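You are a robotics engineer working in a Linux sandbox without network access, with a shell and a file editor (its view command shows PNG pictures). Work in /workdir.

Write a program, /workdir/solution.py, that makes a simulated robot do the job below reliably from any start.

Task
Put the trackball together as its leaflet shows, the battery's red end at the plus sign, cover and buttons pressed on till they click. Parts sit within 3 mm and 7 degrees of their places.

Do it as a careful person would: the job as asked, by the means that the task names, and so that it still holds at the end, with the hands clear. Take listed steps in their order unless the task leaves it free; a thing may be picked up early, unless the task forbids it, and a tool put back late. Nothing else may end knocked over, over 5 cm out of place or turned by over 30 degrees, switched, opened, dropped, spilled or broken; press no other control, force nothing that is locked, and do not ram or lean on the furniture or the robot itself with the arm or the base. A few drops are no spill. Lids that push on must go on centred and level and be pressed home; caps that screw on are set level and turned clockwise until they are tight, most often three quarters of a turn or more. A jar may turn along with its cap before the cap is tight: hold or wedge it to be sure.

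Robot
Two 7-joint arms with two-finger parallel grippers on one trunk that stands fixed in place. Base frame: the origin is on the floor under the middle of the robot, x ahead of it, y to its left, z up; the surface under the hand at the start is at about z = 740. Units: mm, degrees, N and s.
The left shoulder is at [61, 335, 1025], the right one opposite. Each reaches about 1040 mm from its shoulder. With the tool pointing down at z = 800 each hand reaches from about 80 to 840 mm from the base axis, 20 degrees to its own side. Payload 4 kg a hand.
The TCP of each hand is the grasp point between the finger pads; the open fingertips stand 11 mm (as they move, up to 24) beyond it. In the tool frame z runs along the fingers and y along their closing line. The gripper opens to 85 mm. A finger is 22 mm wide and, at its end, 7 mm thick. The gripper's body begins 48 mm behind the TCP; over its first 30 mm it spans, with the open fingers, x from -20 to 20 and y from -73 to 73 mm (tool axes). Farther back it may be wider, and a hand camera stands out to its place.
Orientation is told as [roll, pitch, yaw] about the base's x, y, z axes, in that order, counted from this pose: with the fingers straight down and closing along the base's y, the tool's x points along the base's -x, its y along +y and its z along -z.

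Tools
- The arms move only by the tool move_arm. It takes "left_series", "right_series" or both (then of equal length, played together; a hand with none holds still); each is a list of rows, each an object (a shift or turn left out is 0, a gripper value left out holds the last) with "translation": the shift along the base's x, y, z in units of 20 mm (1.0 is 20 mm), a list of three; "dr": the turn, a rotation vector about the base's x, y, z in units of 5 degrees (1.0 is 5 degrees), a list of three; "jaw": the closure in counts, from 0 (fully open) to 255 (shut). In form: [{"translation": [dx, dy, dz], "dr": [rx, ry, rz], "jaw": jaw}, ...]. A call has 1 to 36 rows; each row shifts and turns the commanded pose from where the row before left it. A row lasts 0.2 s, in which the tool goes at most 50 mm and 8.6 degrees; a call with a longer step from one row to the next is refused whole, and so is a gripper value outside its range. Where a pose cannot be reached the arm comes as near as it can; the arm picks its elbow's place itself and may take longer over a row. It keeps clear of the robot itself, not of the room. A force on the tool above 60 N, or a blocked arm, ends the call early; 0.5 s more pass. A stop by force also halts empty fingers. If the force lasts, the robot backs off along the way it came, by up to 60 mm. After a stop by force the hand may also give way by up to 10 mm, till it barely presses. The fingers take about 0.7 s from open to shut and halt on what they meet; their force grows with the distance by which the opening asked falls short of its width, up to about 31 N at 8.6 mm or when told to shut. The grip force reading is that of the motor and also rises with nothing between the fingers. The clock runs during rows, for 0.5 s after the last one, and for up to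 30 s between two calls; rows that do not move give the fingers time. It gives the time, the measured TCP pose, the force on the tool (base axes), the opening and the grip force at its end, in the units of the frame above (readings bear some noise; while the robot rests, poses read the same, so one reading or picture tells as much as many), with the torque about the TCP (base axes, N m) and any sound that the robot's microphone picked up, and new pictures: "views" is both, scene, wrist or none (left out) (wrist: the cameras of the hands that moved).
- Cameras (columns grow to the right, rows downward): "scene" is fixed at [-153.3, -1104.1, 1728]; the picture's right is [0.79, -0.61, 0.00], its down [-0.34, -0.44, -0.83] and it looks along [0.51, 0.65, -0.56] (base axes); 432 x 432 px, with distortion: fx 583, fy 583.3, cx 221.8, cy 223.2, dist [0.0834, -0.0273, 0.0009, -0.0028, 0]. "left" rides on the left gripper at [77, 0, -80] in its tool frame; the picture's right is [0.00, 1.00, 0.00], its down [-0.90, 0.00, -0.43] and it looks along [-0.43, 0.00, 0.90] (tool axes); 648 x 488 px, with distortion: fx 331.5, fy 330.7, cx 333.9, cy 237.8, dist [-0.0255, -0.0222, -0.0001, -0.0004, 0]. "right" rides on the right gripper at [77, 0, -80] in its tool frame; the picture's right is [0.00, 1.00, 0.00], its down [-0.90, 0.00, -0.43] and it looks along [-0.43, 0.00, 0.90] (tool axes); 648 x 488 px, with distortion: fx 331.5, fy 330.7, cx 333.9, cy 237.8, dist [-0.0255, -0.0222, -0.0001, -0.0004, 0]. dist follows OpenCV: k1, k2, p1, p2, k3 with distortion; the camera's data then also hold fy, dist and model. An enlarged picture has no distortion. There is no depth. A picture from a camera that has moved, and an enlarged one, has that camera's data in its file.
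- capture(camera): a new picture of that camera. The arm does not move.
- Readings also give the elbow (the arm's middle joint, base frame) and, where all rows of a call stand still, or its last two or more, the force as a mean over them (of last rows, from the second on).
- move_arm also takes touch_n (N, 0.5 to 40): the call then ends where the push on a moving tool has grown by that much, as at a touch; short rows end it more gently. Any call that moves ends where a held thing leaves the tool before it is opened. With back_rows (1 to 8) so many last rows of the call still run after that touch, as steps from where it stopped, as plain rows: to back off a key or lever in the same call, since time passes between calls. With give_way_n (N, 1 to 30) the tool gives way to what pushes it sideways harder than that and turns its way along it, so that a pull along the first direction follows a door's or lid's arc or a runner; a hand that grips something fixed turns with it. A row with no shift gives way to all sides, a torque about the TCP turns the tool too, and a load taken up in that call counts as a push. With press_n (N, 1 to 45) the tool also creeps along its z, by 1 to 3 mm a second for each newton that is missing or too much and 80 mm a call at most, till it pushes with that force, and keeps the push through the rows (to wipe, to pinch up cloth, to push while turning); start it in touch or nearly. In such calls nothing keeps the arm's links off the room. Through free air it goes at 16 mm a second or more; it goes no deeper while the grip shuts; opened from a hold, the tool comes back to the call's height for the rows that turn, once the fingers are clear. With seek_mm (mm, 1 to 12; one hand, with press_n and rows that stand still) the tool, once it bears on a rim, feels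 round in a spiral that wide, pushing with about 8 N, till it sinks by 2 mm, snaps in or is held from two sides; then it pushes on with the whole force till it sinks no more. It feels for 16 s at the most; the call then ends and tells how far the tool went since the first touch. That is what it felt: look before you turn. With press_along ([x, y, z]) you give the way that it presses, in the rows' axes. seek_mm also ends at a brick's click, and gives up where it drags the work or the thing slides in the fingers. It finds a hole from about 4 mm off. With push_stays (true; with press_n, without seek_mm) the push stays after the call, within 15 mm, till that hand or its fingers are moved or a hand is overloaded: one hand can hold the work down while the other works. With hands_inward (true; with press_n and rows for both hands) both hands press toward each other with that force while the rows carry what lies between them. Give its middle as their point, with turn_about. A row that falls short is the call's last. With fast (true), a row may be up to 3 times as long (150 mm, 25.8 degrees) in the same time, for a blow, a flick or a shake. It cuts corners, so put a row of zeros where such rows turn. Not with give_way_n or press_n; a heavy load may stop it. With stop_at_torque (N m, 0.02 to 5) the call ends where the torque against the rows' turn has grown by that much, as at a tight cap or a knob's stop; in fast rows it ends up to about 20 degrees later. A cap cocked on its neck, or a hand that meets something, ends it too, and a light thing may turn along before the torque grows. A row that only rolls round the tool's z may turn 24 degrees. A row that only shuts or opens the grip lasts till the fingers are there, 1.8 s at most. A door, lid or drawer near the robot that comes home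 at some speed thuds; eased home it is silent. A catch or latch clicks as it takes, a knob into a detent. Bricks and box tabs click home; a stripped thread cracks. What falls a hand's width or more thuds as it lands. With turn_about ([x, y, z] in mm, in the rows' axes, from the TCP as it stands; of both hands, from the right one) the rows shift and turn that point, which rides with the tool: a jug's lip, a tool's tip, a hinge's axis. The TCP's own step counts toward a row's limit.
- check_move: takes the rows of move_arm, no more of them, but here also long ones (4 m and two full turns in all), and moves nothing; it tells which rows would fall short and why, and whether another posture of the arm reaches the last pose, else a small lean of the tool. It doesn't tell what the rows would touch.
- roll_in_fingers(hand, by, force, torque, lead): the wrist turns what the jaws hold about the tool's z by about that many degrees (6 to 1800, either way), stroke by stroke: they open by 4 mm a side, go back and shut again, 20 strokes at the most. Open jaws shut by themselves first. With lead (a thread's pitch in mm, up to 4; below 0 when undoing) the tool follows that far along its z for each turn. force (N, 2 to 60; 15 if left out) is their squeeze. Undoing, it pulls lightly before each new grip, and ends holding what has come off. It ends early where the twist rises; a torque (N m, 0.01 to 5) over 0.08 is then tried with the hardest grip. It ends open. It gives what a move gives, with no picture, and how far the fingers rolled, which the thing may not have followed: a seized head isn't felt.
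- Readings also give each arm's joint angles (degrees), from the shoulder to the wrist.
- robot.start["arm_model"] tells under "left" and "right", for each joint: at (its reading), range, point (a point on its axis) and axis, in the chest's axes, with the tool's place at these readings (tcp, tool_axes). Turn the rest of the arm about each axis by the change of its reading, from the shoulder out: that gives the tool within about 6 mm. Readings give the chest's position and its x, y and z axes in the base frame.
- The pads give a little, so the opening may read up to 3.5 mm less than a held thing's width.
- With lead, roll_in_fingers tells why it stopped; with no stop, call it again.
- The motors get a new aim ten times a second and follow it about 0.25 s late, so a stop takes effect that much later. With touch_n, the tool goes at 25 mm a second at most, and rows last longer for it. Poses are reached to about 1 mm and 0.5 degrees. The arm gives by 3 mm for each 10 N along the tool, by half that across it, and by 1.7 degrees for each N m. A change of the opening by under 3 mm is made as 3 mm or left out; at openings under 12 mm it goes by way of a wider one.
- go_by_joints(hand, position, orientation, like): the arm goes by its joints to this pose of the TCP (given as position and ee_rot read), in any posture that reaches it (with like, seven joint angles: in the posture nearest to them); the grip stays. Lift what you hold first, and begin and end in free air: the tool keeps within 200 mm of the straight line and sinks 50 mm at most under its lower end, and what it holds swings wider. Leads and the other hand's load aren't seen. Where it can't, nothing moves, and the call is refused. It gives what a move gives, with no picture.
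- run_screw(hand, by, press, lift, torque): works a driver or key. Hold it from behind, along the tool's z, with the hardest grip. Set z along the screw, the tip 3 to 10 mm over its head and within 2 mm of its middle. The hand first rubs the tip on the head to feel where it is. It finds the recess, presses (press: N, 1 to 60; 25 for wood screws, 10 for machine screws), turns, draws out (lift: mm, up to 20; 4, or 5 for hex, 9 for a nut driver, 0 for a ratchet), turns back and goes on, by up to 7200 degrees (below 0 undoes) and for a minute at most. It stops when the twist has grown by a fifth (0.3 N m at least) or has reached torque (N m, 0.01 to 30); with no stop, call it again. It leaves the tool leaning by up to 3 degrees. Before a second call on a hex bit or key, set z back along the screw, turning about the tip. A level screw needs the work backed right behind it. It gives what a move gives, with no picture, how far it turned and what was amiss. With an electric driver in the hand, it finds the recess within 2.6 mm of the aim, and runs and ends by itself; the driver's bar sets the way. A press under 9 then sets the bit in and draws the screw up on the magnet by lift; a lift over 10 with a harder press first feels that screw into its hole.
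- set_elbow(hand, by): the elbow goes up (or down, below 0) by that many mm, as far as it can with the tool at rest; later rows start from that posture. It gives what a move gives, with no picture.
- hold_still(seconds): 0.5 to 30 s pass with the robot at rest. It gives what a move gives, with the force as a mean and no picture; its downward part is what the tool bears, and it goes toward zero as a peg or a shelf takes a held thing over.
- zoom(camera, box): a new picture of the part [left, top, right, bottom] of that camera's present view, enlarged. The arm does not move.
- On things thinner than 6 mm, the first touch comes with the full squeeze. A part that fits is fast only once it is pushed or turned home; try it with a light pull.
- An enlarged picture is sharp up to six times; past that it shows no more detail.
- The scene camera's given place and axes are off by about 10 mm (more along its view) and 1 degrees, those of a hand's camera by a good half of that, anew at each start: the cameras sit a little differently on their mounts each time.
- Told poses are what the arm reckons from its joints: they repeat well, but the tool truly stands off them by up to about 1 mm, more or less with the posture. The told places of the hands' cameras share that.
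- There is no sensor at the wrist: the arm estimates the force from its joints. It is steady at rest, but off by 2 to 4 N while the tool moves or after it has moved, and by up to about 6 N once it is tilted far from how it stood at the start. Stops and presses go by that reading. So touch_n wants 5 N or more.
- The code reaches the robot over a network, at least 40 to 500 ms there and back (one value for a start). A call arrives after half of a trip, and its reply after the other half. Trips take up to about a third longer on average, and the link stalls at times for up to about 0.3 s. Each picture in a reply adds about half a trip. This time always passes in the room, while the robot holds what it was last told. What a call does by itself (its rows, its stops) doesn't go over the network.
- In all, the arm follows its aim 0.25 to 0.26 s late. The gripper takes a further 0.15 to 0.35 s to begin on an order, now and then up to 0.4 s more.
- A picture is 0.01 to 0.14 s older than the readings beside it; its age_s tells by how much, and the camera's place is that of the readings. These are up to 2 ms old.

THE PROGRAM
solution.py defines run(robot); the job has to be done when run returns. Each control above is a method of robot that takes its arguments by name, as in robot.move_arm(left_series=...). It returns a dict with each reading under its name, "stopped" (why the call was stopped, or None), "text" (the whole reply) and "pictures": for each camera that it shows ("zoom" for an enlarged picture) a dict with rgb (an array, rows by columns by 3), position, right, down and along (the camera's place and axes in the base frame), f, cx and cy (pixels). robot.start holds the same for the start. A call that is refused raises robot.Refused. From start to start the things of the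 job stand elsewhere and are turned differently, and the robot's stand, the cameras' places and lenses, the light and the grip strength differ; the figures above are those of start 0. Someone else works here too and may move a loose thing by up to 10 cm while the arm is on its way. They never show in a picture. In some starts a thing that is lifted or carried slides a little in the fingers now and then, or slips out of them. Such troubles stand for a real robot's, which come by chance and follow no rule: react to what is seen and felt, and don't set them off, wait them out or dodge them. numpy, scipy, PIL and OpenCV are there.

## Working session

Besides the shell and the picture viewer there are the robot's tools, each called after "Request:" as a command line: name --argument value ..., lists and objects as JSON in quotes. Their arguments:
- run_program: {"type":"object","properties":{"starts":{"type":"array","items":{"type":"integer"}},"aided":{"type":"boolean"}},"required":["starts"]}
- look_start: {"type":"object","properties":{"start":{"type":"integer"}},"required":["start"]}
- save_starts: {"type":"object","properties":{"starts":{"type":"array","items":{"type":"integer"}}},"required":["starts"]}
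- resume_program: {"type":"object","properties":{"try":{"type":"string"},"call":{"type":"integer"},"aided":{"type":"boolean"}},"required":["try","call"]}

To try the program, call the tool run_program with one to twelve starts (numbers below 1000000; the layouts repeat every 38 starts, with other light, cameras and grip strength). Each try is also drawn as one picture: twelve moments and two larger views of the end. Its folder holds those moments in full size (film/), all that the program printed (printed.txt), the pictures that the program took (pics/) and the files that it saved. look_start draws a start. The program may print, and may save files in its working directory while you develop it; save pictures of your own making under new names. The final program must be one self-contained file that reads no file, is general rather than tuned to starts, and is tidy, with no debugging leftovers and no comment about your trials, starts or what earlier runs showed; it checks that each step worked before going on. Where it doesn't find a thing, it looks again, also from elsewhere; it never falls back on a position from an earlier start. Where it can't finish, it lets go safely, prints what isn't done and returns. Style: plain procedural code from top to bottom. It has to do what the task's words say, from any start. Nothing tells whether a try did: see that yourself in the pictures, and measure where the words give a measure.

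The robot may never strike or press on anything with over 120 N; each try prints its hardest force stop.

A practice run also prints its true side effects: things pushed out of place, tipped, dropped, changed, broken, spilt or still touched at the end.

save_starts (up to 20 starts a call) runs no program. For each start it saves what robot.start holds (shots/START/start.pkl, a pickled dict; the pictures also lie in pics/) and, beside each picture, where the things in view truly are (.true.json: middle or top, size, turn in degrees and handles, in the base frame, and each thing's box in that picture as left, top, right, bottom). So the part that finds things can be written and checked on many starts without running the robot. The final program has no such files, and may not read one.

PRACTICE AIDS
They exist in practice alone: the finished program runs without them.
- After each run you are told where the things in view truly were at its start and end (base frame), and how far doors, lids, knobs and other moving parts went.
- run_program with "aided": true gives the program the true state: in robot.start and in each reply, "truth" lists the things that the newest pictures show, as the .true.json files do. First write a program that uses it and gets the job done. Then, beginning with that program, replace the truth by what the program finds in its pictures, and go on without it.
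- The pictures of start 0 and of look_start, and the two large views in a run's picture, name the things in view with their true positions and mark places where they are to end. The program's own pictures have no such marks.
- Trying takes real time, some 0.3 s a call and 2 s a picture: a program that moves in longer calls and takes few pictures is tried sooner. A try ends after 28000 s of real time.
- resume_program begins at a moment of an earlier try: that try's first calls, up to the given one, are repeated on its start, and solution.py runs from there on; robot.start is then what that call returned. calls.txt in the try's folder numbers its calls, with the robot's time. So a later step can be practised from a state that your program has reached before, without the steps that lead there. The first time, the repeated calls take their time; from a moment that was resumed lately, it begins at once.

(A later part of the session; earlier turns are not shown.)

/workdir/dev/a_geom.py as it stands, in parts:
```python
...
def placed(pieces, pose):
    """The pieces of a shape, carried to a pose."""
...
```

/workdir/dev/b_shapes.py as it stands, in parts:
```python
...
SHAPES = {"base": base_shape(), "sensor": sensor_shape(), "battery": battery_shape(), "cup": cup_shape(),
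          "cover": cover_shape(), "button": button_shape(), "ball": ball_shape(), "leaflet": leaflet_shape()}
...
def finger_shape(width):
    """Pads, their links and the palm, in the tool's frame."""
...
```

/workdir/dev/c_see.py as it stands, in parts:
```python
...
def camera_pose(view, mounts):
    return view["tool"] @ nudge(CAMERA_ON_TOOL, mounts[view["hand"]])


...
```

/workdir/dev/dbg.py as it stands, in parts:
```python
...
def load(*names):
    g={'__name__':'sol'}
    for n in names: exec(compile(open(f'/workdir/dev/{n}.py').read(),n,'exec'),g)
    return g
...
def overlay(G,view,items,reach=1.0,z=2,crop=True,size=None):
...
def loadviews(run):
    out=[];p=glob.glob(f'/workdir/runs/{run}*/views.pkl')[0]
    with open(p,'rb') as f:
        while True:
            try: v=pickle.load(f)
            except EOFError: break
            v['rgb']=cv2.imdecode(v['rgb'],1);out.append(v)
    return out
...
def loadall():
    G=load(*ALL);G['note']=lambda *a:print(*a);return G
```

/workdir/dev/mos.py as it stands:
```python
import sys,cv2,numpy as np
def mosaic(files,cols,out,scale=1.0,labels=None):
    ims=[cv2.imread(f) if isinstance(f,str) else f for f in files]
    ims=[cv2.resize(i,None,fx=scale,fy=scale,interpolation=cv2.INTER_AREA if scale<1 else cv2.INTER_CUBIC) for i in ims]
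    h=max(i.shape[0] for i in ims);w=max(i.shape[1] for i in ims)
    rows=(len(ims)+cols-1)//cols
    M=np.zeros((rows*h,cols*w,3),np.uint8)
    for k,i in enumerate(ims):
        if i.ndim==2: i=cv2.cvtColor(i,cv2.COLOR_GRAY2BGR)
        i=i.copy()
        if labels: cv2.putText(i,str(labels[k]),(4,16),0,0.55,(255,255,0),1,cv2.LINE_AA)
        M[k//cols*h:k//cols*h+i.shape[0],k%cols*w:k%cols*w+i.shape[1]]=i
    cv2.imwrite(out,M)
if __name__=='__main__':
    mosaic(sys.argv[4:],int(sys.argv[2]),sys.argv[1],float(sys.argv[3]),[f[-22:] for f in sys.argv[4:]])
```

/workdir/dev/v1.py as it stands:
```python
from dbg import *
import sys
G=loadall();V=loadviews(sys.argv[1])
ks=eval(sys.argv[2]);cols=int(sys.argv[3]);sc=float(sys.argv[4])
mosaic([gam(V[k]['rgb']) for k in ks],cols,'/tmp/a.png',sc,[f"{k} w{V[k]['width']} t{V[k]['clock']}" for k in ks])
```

```bash
cd /workdir/runs; grep -v candidate 020_start1/notes.txt | cut -c1-230 | awk '$1>100' | head -230
```

```text
 103.7 v20   lowered [-0.38 -0.18  4.88 -0.28  0.05  0.1 ] fall 4.00 [0.9 1.3 0.1]
 114.9 v22   base [ 1.01  0.36  0.11 -0.01  0.04  0.05] 0.98 372
 114.9 v22   inspect sensor 0.70 [[0.97 1.53]] ERR [1.45 0.53 0.74] tilt true 0 est 1.5
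 114.9 v22 PLAN battery left 14 [-111.43   -0.      0.  ] [-82.5  -0.    0. ] [ 0.    0.   22.89] 1.50 None
 121.6 v23   track battery 1 [-0.06  0.31  1.49  2.34 -0.93 -0.4 ] 0.98 [-0.14 -0.27 -1.49 -2.33  0.93  0.01] 0.99
 124.1 v24   track battery 1 [ 0.06  0.29  2.73  1.69 -0.66  0.78] 0.90 [ 0.09  0.26  0.22 -1.69  0.65  0.04] 0.87
 124.1 v24   track battery 2 [ 0.03 -0.02  0.39  2.94 -1.13 -0.16] 0.91 [ 0.07  0.18  0.38 -2.94  1.14  0.03] 0.86
 124.1 v24   pick at [632.43  76.7  754.73] -111.14 open 28 [([632.0, 75.0, 751.0], -111.0, 0)]
 128.6 v24   down [-0.06  0.05 -0.02  0.08 -0.09  0.18]
 130.7 v24   closed 0.00
 134.4 v24 SETBACK battery
 163.7 v30   base [ 0.01  0.12 -0.11  0.05  0.03  0.02] 0.85 723
 163.7 v30 base [534.94 -55.05 740.  ] -82.61 leaflet [[688. -48.]]
 163.7 v30    battery [644.92  71.28 751.  ] -111.95 up [ 0. -0.  1.]
 163.7 v30    cup [555.02 136.89 740.  ] 0.45 up [0. 0. 1.]
 163.7 v30    cover [ 466.5  -200.31  740.  ] 160.39 up [0. 0. 1.]
 163.7 v30    button [ 554.21 -209.97  747.  ] -1.52 up [0. 0. 1.]
 163.7 v30    button [ 555.32 -165.83  747.  ] -2.21 up [-0. -0.  1.]
 163.7 v30    ball [ 629.89 -231.78  761.95] 0.00 up [0. 0. 1.]
 163.7 v30 PLAN battery left 14 [-111.95   -0.      0.  ] [-82.61  -0.     0.  ] [ 0.    0.   22.89] 1.50 None
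 183.1 v31   track battery 1 [-0.17  0.39  1.31  1.9  -0.78 -0.49] 0.83 [-0.02 -0.26 -1.31 -1.9   0.78  0.04] 0.79
 185.6 v32   track battery 1 [ 0.01  0.32  1.95  0.98 -0.4   0.63] 0.81 [ 0.04  0.11  0.13 -0.98  0.39  0.03] 0.80
 185.6 v32   track battery 2 [ 0.01 -0.11 -0.02  1.59 -0.64 -0.18] 0.84 [ 0.02  0.06  0.21 -1.58  0.64  0.04] 0.84
 185.6 v32   pick at [644.81  71.79 753.27] -111.88 open 28 [([644.0, 70.0, 751.0], -112.0, 34)]
 189.9 v32   down [ 0.06 -0.26  0.07  0.28 -0.36  0.15]
 191.9 v32   closed 0.00
 195.5 v32 SETBACK battery
 225.5 v38   base [-0.02  0.15 -0.17 -0.03  0.06  0.02] 0.86 731
 225.5 v38 base [534.82 -54.86 740.  ] -82.77 leaflet [[688. -48.]]
 225.5 v38    battery [645.85  69.33 751.  ] -112.72 up [0. 0. 1.]
 225.5 v38    cup [554.99 137.02 740.  ] -0.30 up [0. 0. 1.]
 225.5 v38    cover [ 466.29 -200.42  740.  ] 160.57 up [ 0. -0.  1.]
 225.5 v38    button [ 553.96 -210.13  747.  ] -1.53 up [-0.  0.  1.]
 225.5 v38    button [ 555.14 -165.77  747.  ] -2.04 up [-0. -0.  1.]
 225.5 v38    ball [ 630.29 -232.1   761.95] 0.00 up [0. 0. 1.]
 225.5 v38 PLAN battery left 14 [-112.72   -0.      0.  ] [-82.77  -0.     0.  ] [ 5.    0.   21.49] 3.34 None
 244.0 v39   track battery 1 [-0.37  0.36  1.27  1.89 -0.8  -0.31] 0.95 [-0.03 -0.23 -1.27 -1.89  0.8   0.08] 0.95
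 246.6 v40   track battery 1 [ 0.26  0.61  2.4   1.88 -0.78  0.81] 0.92 [ 0.06  0.22  0.25 -1.89  0.77  0.07] 0.89
 246.6 v40   track battery 2 [-0.17 -0.55 -0.75  2.2  -0.9  -0.25] 0.92 [ 0.03  0.11  0.29 -2.2   0.9  -0.02] 0.90
 246.6 v40   pick at [645.64  69.87 753.19] -112.34 open 28 [([645.0, 68.0, 751.0], -112.0, 36)]
 251.0 v40   down [-0.54  0.38 -0.02 -0.23  0.23  0.13]
 253.0 v40   closed 13.90
 258.7 v41   held [ 0.12 -0.46  0.45  0.   -0.47  0.22] 0.95 (0, 0, 0) ERR [0.24 1.11 1.63] tilt true 33 est 0.3
 258.7 v42   base [ 0.34  0.71  0.88 -0.01 -0.07  0.32] 0.96 112
 261.6 v43   held [ 0.15 -0.1  -0.19 -0.    0.    0.12] 0.84 (0, 0, 0) ERR [-0.26  0.84  2.17] tilt true 32 est 0.1
 261.6 v44   base [-0.07  0.1   0.94 -0.01 -0.07  0.08] 0.92 108
 266.3 v44     [move_arm] ["stopped in row 5 (left hand): the force on the tool changed by as much as was asked; the commanded pose now lies on the row's line, as far along as the tool got"]
 266.3 v44   lowered [ 0.12 -0.05  2.17 -0.34  0.16  0.06] fall 0.00 [1.7 1.1 2.1]
 278.1 v46   base [ 0.4  -0.07  0.07 -0.03  0.04 -0.14] 0.90 355
 278.1 v46   inspect battery 0.89 [[1.16 1.59]] ERR [1.04 0.91 1.1 ] tilt true 32 est 0.1
 278.1 v46 PLAN cup left 52 [-150.3    0.    -0. ] [7.5 0.  0. ] [ 0.   0.  24.8] 0.00 None
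 283.1 v47   track cup 1 [ 0.08  0.66  2.7  -0.98  1.18 -0.  ] 0.88 [ 0.24  0.2  -0.    0.98 -1.18 -0.  ] 0.87
 285.5 v48   track cup 1 [ 0.16 -0.    0.11 -0.51 -0.03  0.38] 0.96 [-0.01  0.06 -0.    0.51  0.03  0.06] 0.95
 285.5 v48   track cup 2 [-0.11 -0.15 -0.17 -0.56  0.04  0.3 ] 0.91 [-0.    0.09 -0.    0.56 -0.03  0.05] 0.91
 285.5 v48   pick at [555.35 137.9  742.64] 0.48 open 66 [([555.0, 136.0, 748.0], 15.0, 0)]
 289.9 v48   down [-0.71  0.49  0.45  0.24  0.17  0.09]
 292.1 v48   closed 49.90
 300.4 v49   held [ 0.43 -0.72 -0.23 -0.06 -0.24 -0.  ] 0.80 (0, 0, 0) ERR [-0.56  0.22  2.37] tilt true 0 est 0.3
 300.4 v50   base [-0.76 -0.55 -0.18  0.01 -0.01  0.12] 1.00 143
 303.1 v51   held [ 0.   -0.01 -0.01 -0.02  0.   -0.  ] 0.79 (0, 0, 0) ERR [-0.28  0.21  2.06] tilt true 0 est 0.3
 303.1 v52   base [ 0.28 -0.23 -0.07  0.02 -0.01  0.  ] 1.00 141
 307.4 v52     [move_arm] ["stopped in row 3 (left hand): the force on the tool changed by as much as was asked; the commanded pose now lies on the row's line, as far along as the tool got"]
 307.4 v52   lowered [ 0.31  0.18  2.37 -0.02  0.13  0.06] fall 0.00 [1.  0.1 0.5]
 317.2 v54   base [ 0.36  0.49 -0.14  0.01  0.02 -0.06] 0.90 316
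 317.2 v54   inspect cup 0.93 [[1.63 0.38]] ERR [1.13 0.92 1.4 ] tilt true 0 est 0.4
 317.2 v54 PLAN cover left 38 [160.57  -0.    -0.  ] [-82.44  -0.     0.  ] [ 0.    0.   33.94] 0.29 None
 321.1 v55   track cover 1 [ 1.56  0.96 -1.35 -0.92  0.01  0.28] 1.00 [-0.04  0.33  1.35  0.92 -0.01 -0.04] 1.00
 323.6 v56   track cover 1 [-1.39 -0.42 -0.31 -0.84  2.24 -0.08] 0.89 [ 0.32  0.42  0.31  0.84 -2.24 -0.01] 0.90
 323.6 v56   track cover 2 [ 0.48 -0.22 -1.19  0.17  2.35  0.36] 0.88 [ 0.49 -0.01  1.19 -0.17 -2.35 -0.14] 0.87
 323.6 v56   pick at [ 467.72 -199.36  740.  ] 160.94 open 52 [([467.0, -200.0, 752.0], -19.0, 0)]
 328.1 v56   down [-0.15  0.01 -0.43 -0.25 -0.19 -0.01]
 330.6 v56   closed 38.00
 336.6 v57   held [-0.34 -0.69 -0.81 -0.16 -1.55 -0.02] 0.90 (0, 0, 0) ERR [-0.06  1.45  0.79] tilt true 1 est 1.8
 336.6 v58   base [ 0.07  0.17  0.24  0.01 -0.02  0.  ] 0.92 58
 339.4 v59   held [-0.11 -0.17  0.03  0.04 -0.08  0.37] 0.91 (0, 0, 0) ERR [-0.17  0.98  0.59] tilt true 2 est 0.1
 339.4 v60   base [-0.01  0.07  0.21  0.01 -0.02 -0.01] 0.83 50
 344.2 v60     [move_arm] ["stopped in row 5 (left hand): the force on the tool changed by as much as was asked; the commanded pose now lies on the row's line, as far along as the tool got"]
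 344.2 v60   lowered [-0.7   0.19  3.31 -0.17  0.13 -0.06] fall 0.00 [-0.8  0.4  1.5]
 355.3 v62   base [-0.25 -0.1   0.11 -0.02  0.04 -0.05] 0.93 253
 355.3 v62   inspect cover 0.91 [[2.08 1.81]] ERR [1.37 1.04 0.85] tilt true 0 est 1.4
 362.6 v62     press [-1.6 -0.8  2.2] [-0.08 -0.19 -0.46]
 363.9 v62     press [-3.2  0.7  8.3] [-0.08 -0.29 -0.56]
 365.2 v62     press [-4.9  2.7 14.8] [ 0.02 -0.29 -0.66]
 366.6 v62     press [-5.4  2.7 19.2] [-0.08 -0.29 -0.76]
 368.0 v62     [move_arm] ['heard: snap']
 368.0 v62     press [-7.2  5.4 24. ] [-0.28 -0.09 -1.86]
 374.8 v64   base [ 0.24  0.26  0.01 -0.03  0.03 -0.01] 0.94 256
 374.8 v64   inspect cover 0.93 [[0.4  1.35]] ERR [0.98 1.44 0.32] tilt true 0 est 1.0
 374.8 v64 PLAN button left 20 [177.96   5.     0.  ] [-172.51    5.      0.  ] [13.56  0.   39.32] 3.34 None
 382.1 v65   track button 1 [0.26 0.8  0.44 0.26 1.59 0.61] 1.00 [ 0.5  -0.04 -0.44 -0.25 -1.59 -0.07] 1.00
 384.5 v66   track button 1 [-0.03  0.11 -1.43  0.98 -1.93 -0.26] 0.91 [ 0.23 -0.33  1.43 -0.98  1.93  0.37] 0.96
 384.5 v66   track button 2 [ 0.71 -0.08  0.23 -0.62 -3.48 -0.05] 1.00 [-0.88  0.2  -0.22  0.62  3.48  0.05] 1.00
 384.5 v66   pick at [ 555.94 -165.11  747.  ] -1.39 open 34 [([555.0, -166.0, 758.0], -92.0, 0), ([554.0, -210.0, 758.0], -92.0, 0)]
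 389.1 v66   down [ 0.34  0.53 -0.49  0.1   0.24  0.15]
 391.1 v66   closed 20.00
 395.1 v67   held [ 1.15 -0.63 -0.97 -0.2   0.15  0.35] 0.92 (0, 0, 0) ERR [1.04 1.51 1.07] tilt true 2 est 0.1
 395.1 v68   base [2.08 0.62 0.11 0.   0.01 0.05] 0.73 74
 398.3 v69   held [ 0.69 -0.14 -0.91 -0.11  1.35  0.24] 1.00 (0, 0, 0) ERR [1.79 1.84 2.45] tilt true 3 est 1.6
 398.3 v70   base [-0.17  0.19  0.1   0.    0.01 -0.06] 0.67 79
 403.2 v70   lowered [-0.9   0.36  8.61 -0.03  0.33 -0.15] fall 5.50 [-0.7  0.3 -1. ]
 404.8 v71   held [ 0.23 -0.11 -0.16 -0.1   0.58  0.2 ] 0.88 (0, 0, 0) ERR [1.38 2.06 1.94] tilt true 2 est 0.9
 404.8 v72   base [-0.05 -0.22  0.1  -0.    0.01  0.04] 0.72 77
 407.9 v73   held [ 0.04  0.08 -0.2  -0.04 -0.19  0.07] 0.97 (0, 0, 0) ERR [2.07 1.74 2.87] tilt true 3 est 0.4
 407.9 v74   base [-0.    0.23  0.08  0.    0.02  0.07] 0.68 82
 413.1 v74   lowered [-0.6  -0.46  9.85 -0.16 -0.23  0.03] fall 5.50 [ 1.7  0.8 -0.1]
 414.6 v75   held [-0.04 -0.    0.15 -0.07  0.07 -0.08] 0.91 (0, 0, 0) ERR [1.65 2.51 2.31] tilt true 3 est 0.3
 414.6 v76   base [ 0.1  -0.3   0.11  0.    0.02  0.  ] 0.75 75
 417.3 v77   held [ 0.06  0.02 -0.16 -0.06  0.07  0.11] 0.95 (0, 0, 0) ERR [1.39 1.76 2.35] tilt true 3 est 0.5
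 417.3 v78   base [-0.15  0.26 -0.02 -0.01  0.01 -0.05] 0.68 82
 422.2 v78   lowered [-1.42 -0.2   8.75 -0.15 -0.2  -0.04] fall 5.50 [-3.7  0.3  1.7]
 423.8 v79   held [ 0.04  0.01  0.06 -0.04  0.15 -0.09] 0.92 (0, 0, 0) ERR [2.14 1.74 2.96] tilt true 2 est 0.4
 423.8 v80   base [-0.03 -0.04  0.2   0.01  0.02  0.07] 0.75 79
 426.7 v81   held [-0.05  0.01 -0.11 -0.06 -0.21  0.2 ] 0.97 (0, 0, 0) ERR [1.3  2.67 2.26] tilt true 3 est 0.4
 426.7 v82   base [ 0.04  0.22  0.14  0.01  0.01 -0.  ] 0.69 83
 431.2 v82   lowered [ 0.28  0.22  5.53 -0.1   0.13  0.3 ] fall 5.50 [ 0.9  1.9 -1.8]
 440.9 v84   base [-1.81 -1.08  0.03 -0.01  0.02 -0.02] 0.99 268
 440.9 v84   inspect button 0.81 [[ 3.09  4.08] [94.3   4.08]] ERR [1.09 1.47 2.08] tilt true 0 est 4.0
 447.9 v84     press [ 0.2 -1.4 -1.1] [ 0.29  0.49 -1.08]
 449.2 v84     press [ 0.5 -0.9  2.7] [ 0.99  0.19 -2.08]
 450.6 v84     press [-0.6  1.   8. ] [ 2.09 -0.01 -2.58]
 451.9 v84     [move_arm] ['heard: snap']
 451.9 v84     press [-2.8  2.  12. ] [ 0.99 -0.01 -2.98]
 458.7 v86   base [ 0.07 -0.01 -0.06 -0.03  0.03  0.01] 0.94 257
 458.7 v86   inspect button 0.84 [[ 1.43  5.1 ] [94.21  5.1 ]] ERR [1.13 1.59 1.37] tilt true 0 est 5.0
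 458.7 v86 PLAN button right 20 [178.47  -0.    -0.  ] [-172.42   -0.      0.  ] [ 0.    0.   38.34] 3.48 None
 471.9 v87   track button 1 [ 0.17  0.3  -1.74  0.39  0.38  0.16] 1.00 [ 0.1  -0.18  1.74 -0.39 -0.38 -0.07] 1.00
 474.3 v88   track button 1 [-1.69  0.02 -2.17 -1.2   1.34  0.18] 1.00 [ 0.27  0.4  -0.01  1.2  -1.33 -0.04] 1.00
 474.3 v88   track button 2 [ 1.19  0.28  1.88  1.21  0.18 -0.12] 0.99 [ 0.1  -0.42  0.3  -1.21 -0.18  0.09] 1.00
 474.3 v88   pick at [ 554.09 -209.72  747.  ] -1.32 open 34 [([563.0, -99.0, 763.0], -82.0, 0), ([554.0, -210.0, 758.0], -92.0, 0)]
 478.9 v88   down [-0.06  0.52 -0.1   0.23  0.01 -0.17]
 480.9 v88   closed 20.00
 486.5 v89   held [-0.14 -0.21 -0.7  -0.14 -0.61  0.75] 0.94 (0, 0, 0) ERR [-0.45  0.66  0.33] tilt true 1 est 1.1
 486.5 v90   base [ 1.75 -0.98  0.12 -0.01  0.    0.27] 0.77 50
 489.4 v91   held [ 0.18 -0.01 -0.29 -0.04  0.12 -0.26] 0.98 (0, 0, 0) ERR [-0.35  0.75  0.46] tilt true 1 est 0.4
 489.4 v92   base [-0.5   0.4   0.05 -0.   -0.   -0.47] 0.77 41
 494.3 v92   lowered [ 0.18  1.17  8.56 -0.   -0.05  0.14] fall 5.50 [ 1.1 -1.1  2.6]
 495.9 v93   held [ 0.07  0.05  0.01 -0.04  0.15  0.13] 0.94 (0, 0, 0) ERR [-0.15  0.61  0.74] tilt true 1 est 0.3
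 495.9 v94   base [ 0.61 -0.03  0.1  -0.01  0.    0.39] 0.83 50
 499.0 v95   held [ 0.23 -0.03 -0.3  -0.04  0.23 -0.13] 0.98 (0, 0, 0) ERR [0.07 0.73 0.92] tilt true 0 est 0.2
 499.0 v96   base [-0.66 -0.23  0.08 -0.01  0.   -0.1 ] 0.82 45
 503.9 v96   lowered [-1.03  0.83  7.51 -0.27  0.44 -0.23] fall 5.50 [-2.8 -0.8  1.4]
 505.5 v97   held [-0.14  0.04  0.19 -0.03 -0.09  0.28] 0.93 (0, 0, 0) ERR [-0.18  0.64  0.41] tilt true 0 est 0.2
 505.5 v98   base [ 0.44  0.26  0.08 -0.01  0.    0.16] 0.82 49
 508.3 v99   held [ 0.07 -0.02 -0.12 -0.05  0.01 -0.19] 0.98 (0, 0, 0) ERR [0.49 0.11 0.15] tilt true 1 est 0.3
 508.3 v100   base [-0.23 -0.01  0.05 -0.   -0.   -0.37] 0.83 44
 513.5 v100   lowered [ 1.16  1.18  9.15 -0.21 -0.17  0.24] fall 5.50 [-1.5 -1.2  2.5]
 515.1 v101   held [-0.17  0.07  0.21 -0.04 -0.21  0.11] 0.96 (0, 0, 0) ERR [-0.01  0.39  0.9 ] tilt true 0 est 0.2
 515.1 v102   base [ 0.25 -0.29  0.11 -0.01  0.    0.21] 0.83 50
 517.8 v103   held [ 0.19 -0.04 -0.22 -0.04  0.22 -0.16] 0.98 (0, 0, 0) ERR [0.49 0.82 0.83] tilt true 1 est 0.2
 517.8 v104   base [-0.53  0.18  0.05 -0.    0.   -0.25] 0.83 45
 521.5 v104   lowered [-0.47  0.14  4.93 -0.27  0.03 -0.19] fall 5.50 [-1.7 -1.2  1.7]
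 530.9 v106   base [-1.47 -0.4  -0.02 -0.03  0.01 -0.24] 0.97 184
 530.9 v106   inspect button 0.91 [[94.33  1.66] [ 0.45  1.66]] ERR [-0.15  0.26 -1.06] tilt true 0 est 1.6
 538.7 v106     press [-0.8 -0.2  1.9] [0.1  0.23 0.07]
 540.1 v106     press [-2.5 -1.5  7. ] [ 0.4   0.43 -0.13]
 541.6 v106     [move_arm] ['heard: snap']
 541.6 v106     press [-3.6 -2.5 11.8] [-0.    0.23 -0.93]
 549.1 v108   base [ 0.14 -0.03 -0.05 -0.03  0.01  0.  ] 0.97 186
 549.1 v108   inspect button 0.95 [[94.24  1.4 ] [ 1.31  1.4 ]] ERR [-0.06  0.13 -1.2 ] tilt true 0 est 1.4
 549.1 v108 PLAN ball right 44 [90. -0.  0.] [-82.82  -0.     0.  ] [-0.    0.   16.14] 0.40 None
 553.8 v109   track ball 1 [-0.63  0.62 -1.08  0.    0.    0.  ] 0.91 [ 0.11  0.05  1.08 -0.   -0.   -0.04] 1.00
 556.3 v110   track ball 1 [-0.26  0.35  0.4   0.    0.    0.  ] 0.97 [-0.03  0.17 -0.4  -0.   -0.   -0.  ] 0.95
 556.3 v110   track ball 2 [ 0.17 -0.41  0.73  0.    0.    0.  ] 0.99 [-0.03  0.07 -0.73 -0.   -0.    0.  ] 0.95
 556.3 v110   pick at [ 629.62 -231.25  761.95] 0.00 open 58 [([630.0, -231.0, 762.0], -30.0, 0)]
 561.1 v110   down [-0.39 -0.14  0.02 -0.01  0.01 -0.02]
 563.3 v110   closed 44.10
 571.1 v111   held [-0.26  0.07  0.04 -0.    0.06 -0.  ] 0.43 (6, 6, 25) ERR [ 0.52 -0.02  0.46] tilt true 1 est 0.2
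 571.1 v111   set down [580.  70. 762.]
 578.0 v112   held [ 0.64 -0.15 -0.89  0.   -0.39 -0.01] 0.72 (6, 6, 25) ERR [-0.61 -0.54  0.68] tilt true 0 est 0.5
 582.2 v112     [move_arm] ["stopped in row 4 (right hand): the force on the tool changed by as much as was asked; the commanded pose now lies on the row's line, as far along as the tool got"]
 585.9 v112 SETBACK ball
 585.9 v112 PLAN ball left 44 [15.  0.  0.] [-82.82  -0.     0.  ] [-0.    0.   16.14] 0.40 None
 599.5 v113   track ball 1 [ 0.77  1.43 -3.21  0.    0.    0.  ] 0.93 [-0.02 -0.16  1.97  0.   -0.    0.02] 0.98
 602.0 v114   track ball 1 [0.5  0.06 0.78 0.   0.   0.  ] 0.95 [ 0.2   0.09 -0.78  0.    0.   -0.01] 0.93
 602.0 v114   track ball 2 [-0.45 -0.22  0.89  0.    0.    0.  ] 0.82 [-0.06  0.04 -0.89 -0.    0.    0.04] 0.74
 602.0 v114   pick at [581.06  71.31 761.95] 0.00 open 58 [([581.0, 71.0, 762.0], -30.0, 1)]
 606.5 v114   down [ 0.18  0.01 -0.71  0.15  0.1  -0.12]
 608.8 v114   closed 44.10
 618.4 v115   held [-4.06  0.12  5.96 -0.   -0.11 -0.  ] 0.50 (6, 6, 25) ERR [ 1.32 -2.28 -5.34] tilt true 0 est 0.5
 618.4 v116   base [-0.27  0.61 -0.03 -0.   -0.    0.11] 1.00 61
 621.4 v117   held [  1.66  -0.18  -1.89   0.01 -24.84   0.01] 0.52 (6, 6, 25) ERR [ 0.74 -0.89 -3.54] tilt true 1 est 24.8
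 621.4 v118   base [ 0.23 -0.11 -0.02 -0.   -0.   -0.03] 1.00 60
 621.4 v118   set down [580.11  70.07 763.19]
 632.6 v119   held [  0.66  -0.3   -1.22  -0.01 -12.07  -0.03] 0.68 (6, 6, 25) ERR [ 0.39  0.4  -3.04] tilt true 26 est 11.8
 636.3 v119   MISS left [ 5.73 -1.4  -5.5  -0.17  0.34 -0.18] [ 14.7  86.  -31.9   8.2   9.9 117.  141.1]
 637.7 v119   MISS left [ 6.23 -1.3  -3.1   0.01 -0.02 -0.24] [ 15.2  87.3 -31.8   5.3   9.8 118.6 141.5]
 639.0 v119   MISS left [ 6.03 -1.9  -0.2   0.07  0.1   0.2 ] [ 15.3  87.5 -31.7   5.3   9.9 118.5 142. ]
 644.8 v119 SETBACK ball
 644.8 v119 PLAN ball left 44 [15.  0.  0.] [-82.73  -0.     0.  ] [-0.    0.   16.14] 0.40 None
 647.5 v120   track ball 1 [4.67 1.51 0.64 0.   0.   0.  ] 0.95 [-0.02 -0.09  0.63 -0.    0.    0.07] 0.96
 650.0 v121   track ball 1 [0.72 0.29 1.57 0.   0.   0.  ] 0.95 [ 0.43  0.19 -1.57 -0.    0.   -0.  ] 0.83
 650.0 v121   track ball 2 [-0.98 -0.56  2.05  0.    0.    0.  ] 0.84 [-0.26  0.41  1.95 -0.    0.   -0.01] 0.59
 650.0 v121   pick at [579.02  73.43 763.99] 0.00 open 58 [([579.0, 73.0, 762.0], -42.0, 49)]
 654.5 v121   down [ 0.56  0.31 -0.25  0.08  0.12  0.03]
 657.0 v121   closed 44.10
 666.5 v122   held [-4.39  0.03  6.01  0.   -0.01  0.01] 0.45 (6, 6, 25) ERR [ 0.89 -2.74 -4.06] tilt true 49 est 0.2
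 666.5 v122   set down [574.2   72.09 760.68]
 675.2 v123   held [-2.8  -0.4   6.03  0.   12.02  0.01] 0.69 (6, 6, 25) ERR [ 1.94  1.37 -4.91] tilt true 49 est 12.0
 683.2 v123 SETBACK ball
 683.2 v123 PLAN ball left 44 [15.  0.  0.] [-82.73  -0.     0.  ] [-0.    0.   16.14] 0.40 None
 685.3 v124   track ball 1 [-3.52 -0.56  2.9   0.    0.    0.  ] 1.00 [-0.02 -0.09  0.94 -0.   -0.   -0.05] 0.96
 687.8 v125   track ball 1 [0.43 0.24 1.4  0.   0.   0.  ] 1.00 [ 0.37  0.16 -1.4  -0.   -0.   -0.02] 0.85
 687.8 v125   track ball 2 [-0.62 -0.43  1.42  0.    0.    0.  ] 0.89 [-0.14  0.01 -1.42 -0.   -0.   -0.07] 0.70
 687.8 v125   pick at [570.95  70.72 761.95] 0.00 open 58 [([571.0, 70.0, 762.0], -37.0, 37)]
 692.4 v125   down [-0.06  0.24  0.38 -0.06  0.2  -0.01]
 694.6 v125   closed 44.10
 704.4 v126   held [-1.04 -0.25  0.07 -0.   11.95 -0.01] 0.57 (6, 6, 25) ERR [ 0.57 -0.49 -0.03] tilt true 37 est 11.6
 704.4 v127   base [-0.3  -0.27  0.1   0.01  0.    0.07] 1.00 61
 707.5 v128   held [ 1.07 -0.22 -0.02 -0.    0.18 -0.01] 0.61 (6, 6, 25) ERR [-0.29  0.51  0.49] tilt true 25 est 0.3
 707.5 v129   base [ 0.32 -0.5   0.2   0.02  0.01 -0.01] 0.92 60
 712.0 v129   lowered [ 0.53 -0.34  3.15 -0.08  0.27  0.16] fall 3.00 [ 0.6 -1.9 -0.2]
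 723.0 v131   base [ 0.44  0.84  0.25 -0.02  0.01 -0.16] 0.97 231
 723.0 v131   inspect ball 0.67 [[4.06 0.  ]] ERR [2.87 0.77 3.3 ] tilt true 24 est 0.0
 723.0 v131 SETBACK ball
 723.0 v131 PLAN ball left 44 [ 0. -0.  0.] [-82.83  -0.    -0.  ] [-0.    0.   16.14] 1.13 None
 729.8 v132   track ball 1 [-1.6  -0.06 -3.27  0.    0.    0.  ] 0.98 [-0.01  0.01 -0.   -0.   -0.    0.03] 0.98
 732.2 v133   track ball 1 [1.33 0.43 0.77 0.   0.   0.  ] 0.74 [ 0.13  0.02  0.   -0.    0.    0.01] 0.68
 732.2 v133   track ball 2 [-1.46 -0.42 -0.56  0.    0.    0.  ] 0.79 [-0.01 -0.01 -0.   -0.   -0.   -0.02] 0.80
 732.2 v133   pick at [562.23 -52.25 782.25] 0.00 open 58 [([561.0, -53.0, 782.0], -131.0, 24)]
 736.7 v133   down [-0.17  0.62 -0.02 -0.34  0.19  0.09]
 738.9 v133   closed 44.10
 748.8 v134   held [ -1.34  -0.06   5.47  -0.01 -24.87  -0.01] 0.53 (6, 6, 25) ERR [ 0.81 -1.25 -4.51] tilt true 24 est 25.1
 748.8 v135   base [-0.65 -0.4   0.07  0.    0.    0.1 ] 1.00 60
 748.8 v135   set down [580.  70. 762.]
 753.6 v136   held [  0.03  -0.35  -1.69  -0.01 -25.15  -0.  ] 0.63 (6, 6, 25) ERR [ 0.06  0.39 -2.89] tilt true 38 est 25.1
 762.1 v136 SETBACK ball
 762.1 v136 PLAN ball left 44 [15.  0.  0.] [127.27  -0.     0.  ] [-0.    0.   16.14] 0.40 None
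 772.7 v137   track ball 1 [ 0.06 -2.02  1.43  0.    0.    0.  ] 0.93 [-0.03 -0.08  1.45 -0.   -0.   -0.  ] 0.95
 775.2 v138   track ball 1 [0.67 0.37 0.94 0.   0.   0.  ] 0.98 [ 0.3   0.12 -0.94  0.    0.    0.02] 1.00
 775.2 v138   track ball 2 [-0.7  -0.44  1.43  0.    0.    0.  ] 0.83 [-0.17 -0.02 -1.43  0.   -0.   -0.01] 0.68
```

```bash
cd /workdir/dev; cat > w1.py <<'E'
from dbg import *
import sys
G=loadall();globals().update({k:v for k,v in G.items() if k[0]!='_'})
ims=[];labs=[]
for run,k in eval(sys.argv[1]):
    V=loadviews(run);v=V[k];nxt=V[k+1]
    cam=camera_pose(v,v['mounts'])
    oth=[piece for kind,pose in v['fitted'] for piece in placed(SHAPES[kind],nxt['base']@pose)]+placed(finger_shape(round(v['width'])),v['tool'])
    ims.append(overlay(G,v,[(cam,SHAPES['base'],nxt['base'],oth)],1.0,z=1.5,crop=False));labs.append(f'{run} {k}')
mosaic(ims,2,'/tmp/a.png',0.9,labs)
E
python3 w1.py "[('020_start2',51),('020_start2',53),('020_start1',67),('020_start1',89)]"; python3 - <<'E'
import json
for o in json.load(open('/workdir/shots/1/pics/000_left.true.json'))['things']: print(o)
E
```

```text
{'name': 'trackball base', 'centre': [535.0, -55.0, 754.0], 'size': [128.0, 136.0, 29.0], 'yaw': -83.0, 'tilt': 0, 'foot_top_z': [740.0, 769.0], 'box': [93, 76, 262, 233]}
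{'name': 'sensor board', 'centre': [636.0, 158.0, 745.0], 'size': [44.0, 24.0, 10.0], 'yaw': -83.0, 'tilt': 0, 'foot_top_z': [740.0, 750.0], 'box': [378, 242, 419, 269]}
{'name': 'blue battery', 'centre': [632.0, 75.0, 751.0], 'size': [50.0, 14.0, 14.0], 'yaw': -111.0, 'tilt': 0, 'foot_top_z': [744.0, 758.0], 'box': [299, 242, 346, 269]}
{'name': 'bearing cup', 'centre': [555.0, 136.0, 748.0], 'size': [52.0, 52.0, 16.0], 'yaw': 15.0, 'tilt': 0, 'foot_top_z': [740.0, 756.0], 'box': [357, 154, 413, 211]}
{'name': 'trackball ball', 'centre': [630.0, -231.0, 762.0], 'size': [44.0, 44.0, 44.0], 'yaw': -30.0, 'tilt': 0, 'foot_top_z': [740.0, 784.0], 'box': [6, 237, 57, 279]}
{'name': 'palm cover', 'centre': [467.0, -200.0, 752.0], 'size': [78.0, 38.0, 24.0], 'yaw': -19.0, 'tilt': 0, 'foot_top_z': [740.0, 764.0], 'box': [-23, 36, 45, 142]}
{'name': 'click button', 'centre': [555.0, -166.0, 758.0], 'size': [20.0, 52.0, 22.0], 'yaw': -92.0, 'tilt': 0, 'foot_top_z': [747.0, 769.0], 'box': [44, 160, 85, 217]}
{'name': 'click button', 'centre': [554.0, -210.0, 758.0], 'size': [20.0, 52.0, 22.0], 'yaw': -92.0, 'tilt': 0, 'foot_top_z': [747.0, 769.0], 'box': [1, 161, 43, 216]}
{'name': 'green damper box', 'centre': [496.0, -385.0, 758.0], 'size': [55.0, 45.0, 36.0], 'yaw': -93.0, 'tilt': 0, 'foot_top_z': [740.0, 776.0]}
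{'name': 'card cradle', 'centre': [632.0, 75.0, 744.0], 'size': [40.0, 32.0, 8.0], 'yaw': -111.0, 'tilt': 0, 'foot_top_z': [740.0, 748.0], 'box': [300, 232, 345, 272]}
{'name': 'button holder', 'centre': [555.0, -188.0, 747.0], 'size': [85.0, 50.0, 15.0], 'yaw': -92.0, 'tilt': 0, 'foot_top_z': [740.0, 755.0], 'box': [10, 156, 106, 210]}
{'name': 'ball stand', 'centre': [631.0, -185.0, 744.0], 'size': [40.0, 40.0, 8.0], 'yaw': -90.0, 'tilt': 0, 'foot_top_z': [740.0, 748.0], 'box': [62, 233, 104, 269]}
{'name': 'wax tin', 'centre': [501.0, 255.0, 758.0], 'size': [48.0, 48.0, 36.0], 'yaw': -90.0, 'tilt': 0, 'foot_top_z': [740.0, 776.0], 'box': [489, 98, 563, 160]}
{'name': 'red spring box', 'centre': [401.0, -385.0, 758.0], 'size': [55.0, 45.0, 36.0], 'yaw': -85.0, 'tilt': 0, 'foot_top_z': [740.0, 776.0]}
{'name': 'orange stabiliser box', 'centre': [486.0, -495.0, 758.0], 'size': [90.0, 45.0, 36.0], 'yaw': -87.0, 'tilt': 0, 'foot_top_z': [740.0, 776.0]}
{'name': 'trackball leaflet', 'centre': [782.0, -40.0, 873.0], 'size': [420.0, 193.0, 265.0], 'yaw': -90.0, 'tilt': 0, 'foot_top_z': [740.0, 1005.0], 'box': [-41, 288, 436, 554]}
```

View /tmp/a.png

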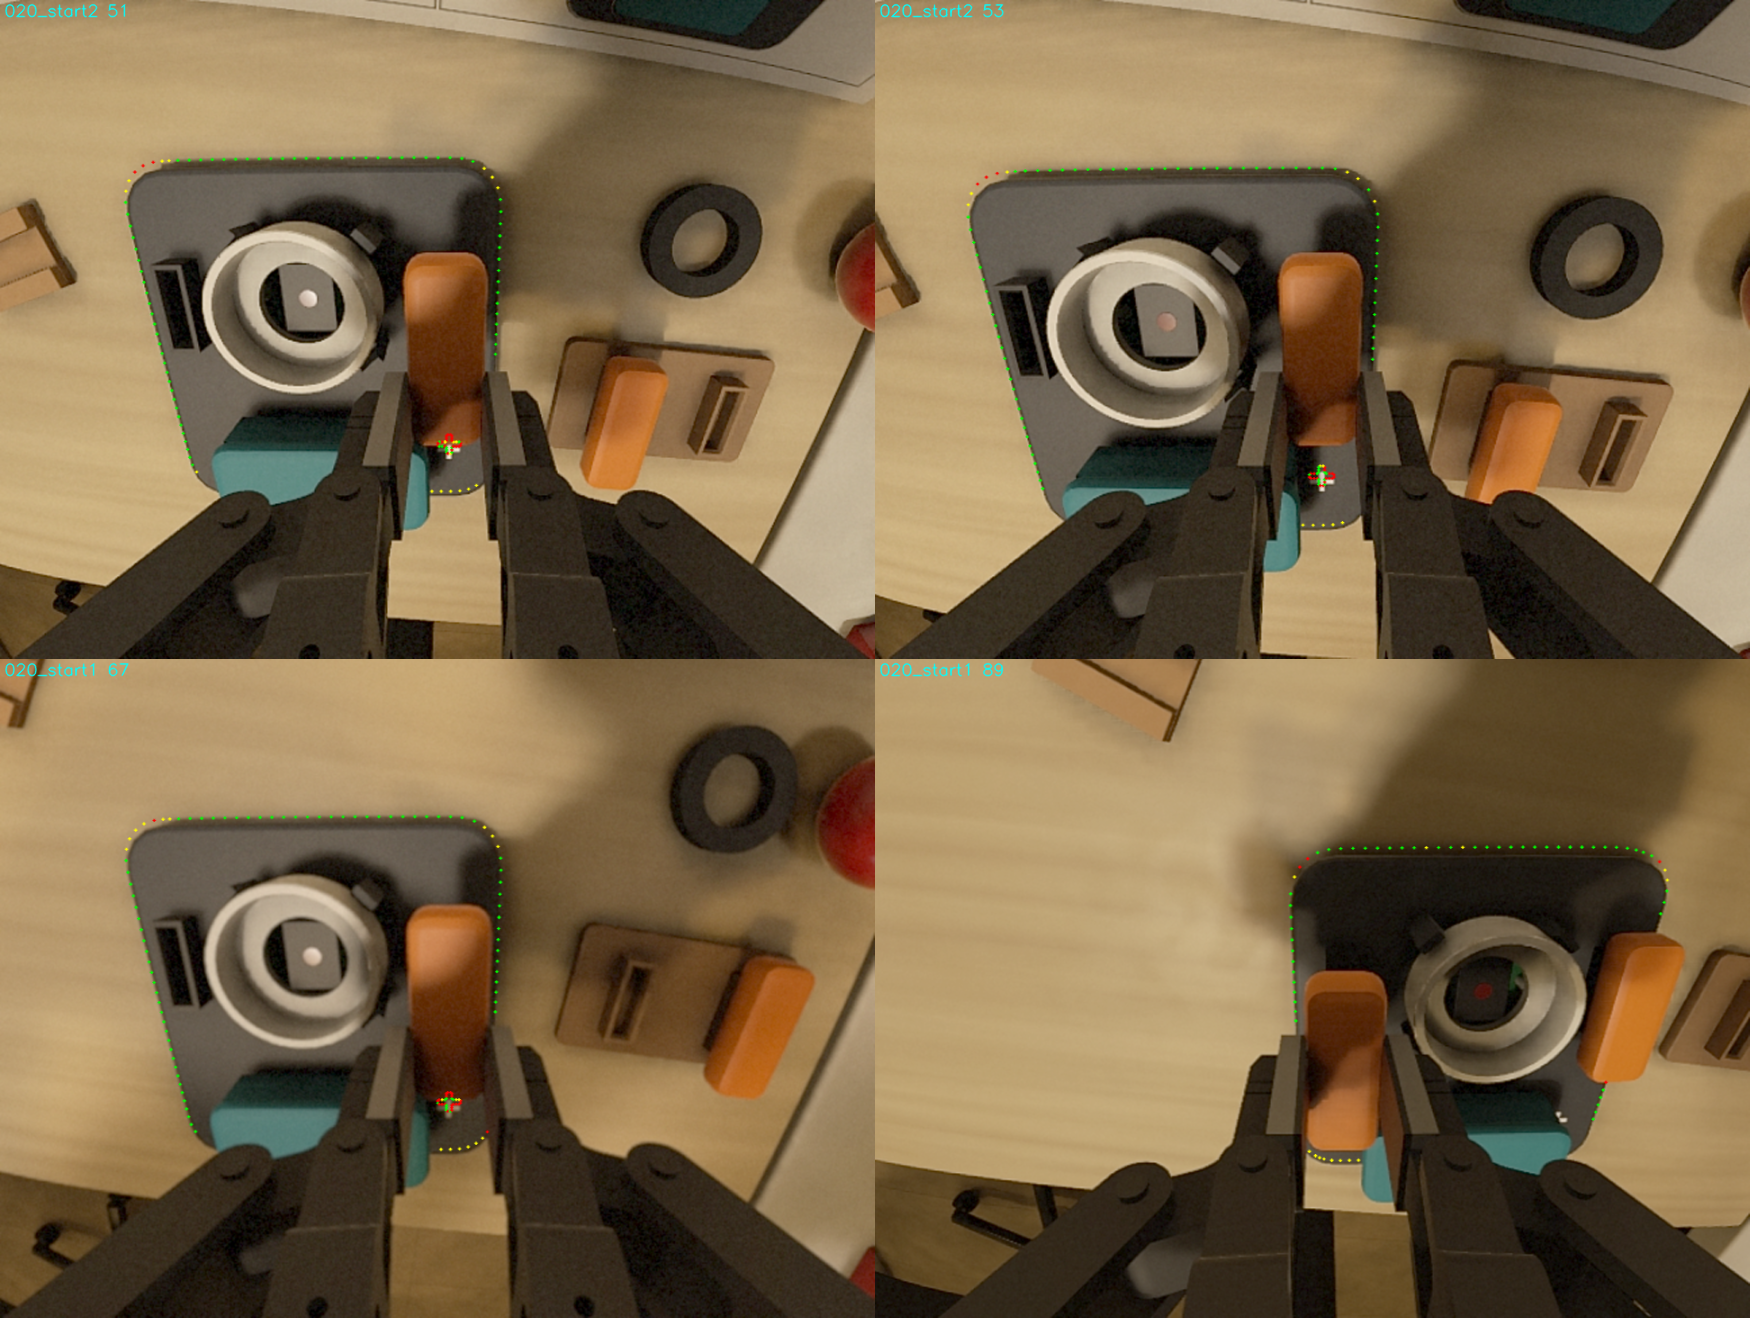

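```bash
cd /workdir/dev; cat > w2.py <<'E'
from dbg import *
G=loadall();globals().update({k:v for k,v in G.items() if k[0]!='_'})
for run,k,x0,y0 in [('020_start2',53,220,118),('020_start1',67,230,106),('020_start1',89,440,130)]:
    v=loadviews(run)[k];im=v['rgb'].astype(float)
    p=im[y0-9:y0+12,x0-12:x0+12].mean(1);L=np.log(p+8)
    print(run,k);print(np.c_[p,L[:,2]-L[:,0],L@[-2.4,-2.4,.8]].T.round(2))
E
python3 w2.py; python3 v1.py 020_start1 "[111,115,117,130,131,133]" 3 0.85
```

```text
020_start2 53
[[154.75 154.21 154.54 153.75 152.92 153.58 152.38 149.71 146.17 143.29 138.75 132.75 130.42 122.96 105.46  75.83  41.04  35.58  32.88  28.88  34.17]
 [120.67 120.33 120.29 119.79 118.79 119.5  118.5  115.88 112.75 111.12 107.92 102.54 101.79  96.25  82.79  58.96  28.92  26.67  24.33  20.46  25.75]
 [ 72.12  71.67  72.29  71.62  71.17  71.71  71.33  69.71  68.38  67.62  65.58  62.29  63.33  61.    53.    36.67  14.    15.33  15.17  11.17  15.67]
 [ -0.71  -0.71  -0.71  -0.71  -0.71  -0.71  -0.7   -0.71  -0.7   -0.69  -0.69  -0.69  -0.66  -0.64  -0.62  -0.63  -0.8   -0.62  -0.57  -0.65  -0.58]
 [-20.37 -20.36 -20.36 -20.35 -20.32 -20.34 -20.3  -20.23 -20.13 -20.06 -19.94 -19.76 -19.7  -19.46 -18.89 -17.68 -15.53 -15.05 -14.73 -14.33 -14.89]]
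020_start1 67
[[149.62 150.17 149.62 148.29 148.42 147.96 146.67 145.75 146.04 145.54 144.33 143.   140.75 138.38 134.71 131.46 127.96 123.62 115.08  94.88  71.42]
 [113.29 114.17 113.83 112.54 112.92 112.25 111.46 110.88 111.21 111.08 110.08 109.   107.42 105.54 102.96 100.08  97.42  94.25  88.08  72.33  53.21]
 [ 68.88  70.04  70.    69.17  69.46  69.    68.12  68.21  68.71  68.42  68.21  68.33  67.17  65.62  63.54  62.17  60.08  58.88  55.88  44.21  31.42]
 [ -0.72  -0.71  -0.7   -0.71  -0.7   -0.71  -0.71  -0.7   -0.7   -0.7   -0.69  -0.68  -0.68  -0.69  -0.69  -0.69  -0.69  -0.68  -0.66  -0.68  -0.7 ]
 [-20.19 -20.2  -20.19 -20.15 -20.15 -20.14 -20.11 -20.09 -20.09 -20.08 -20.05 -20.   -19.95 -19.88 -19.79 -19.69 -19.59 -19.46 -19.18 -18.48 -17.43]]
020_start1 89
[[ 39.75  39.42  39.5   39.38  38.58  38.38  38.54  37.67  37.25  36.88  35.38  34.08  32.71  31.12  29.    26.38  23.12  20.08  18.17  16.33  13.92]
 [ 25.92  25.58  25.42  25.12  24.83  24.67  24.58  24.08  23.79  23.54  22.5   21.71  20.58  19.25  17.75  16.04  13.38  11.38  10.33   9.38   7.79]
 [  8.62   8.42   8.71   8.5    8.17   7.79   8.17   7.96   7.96   8.21   7.42   7.12   6.88   6.46   5.62   5.08   4.12   3.12   2.83   2.54   2.12]
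 [ -1.06  -1.06  -1.04  -1.05  -1.06  -1.08  -1.06  -1.05  -1.04  -1.02  -1.03  -1.02  -1.01  -1.    -1.    -0.97  -0.94  -0.93  -0.88  -0.84  -0.77]
 [-15.49 -15.46 -15.43 -15.42 -15.37 -15.37 -15.35 -15.28 -15.24 -15.18 -15.06 -14.94 -14.78 -14.6  -14.37 -14.06 -13.6  -13.19 -12.91 -12.63 -12.18]]
```

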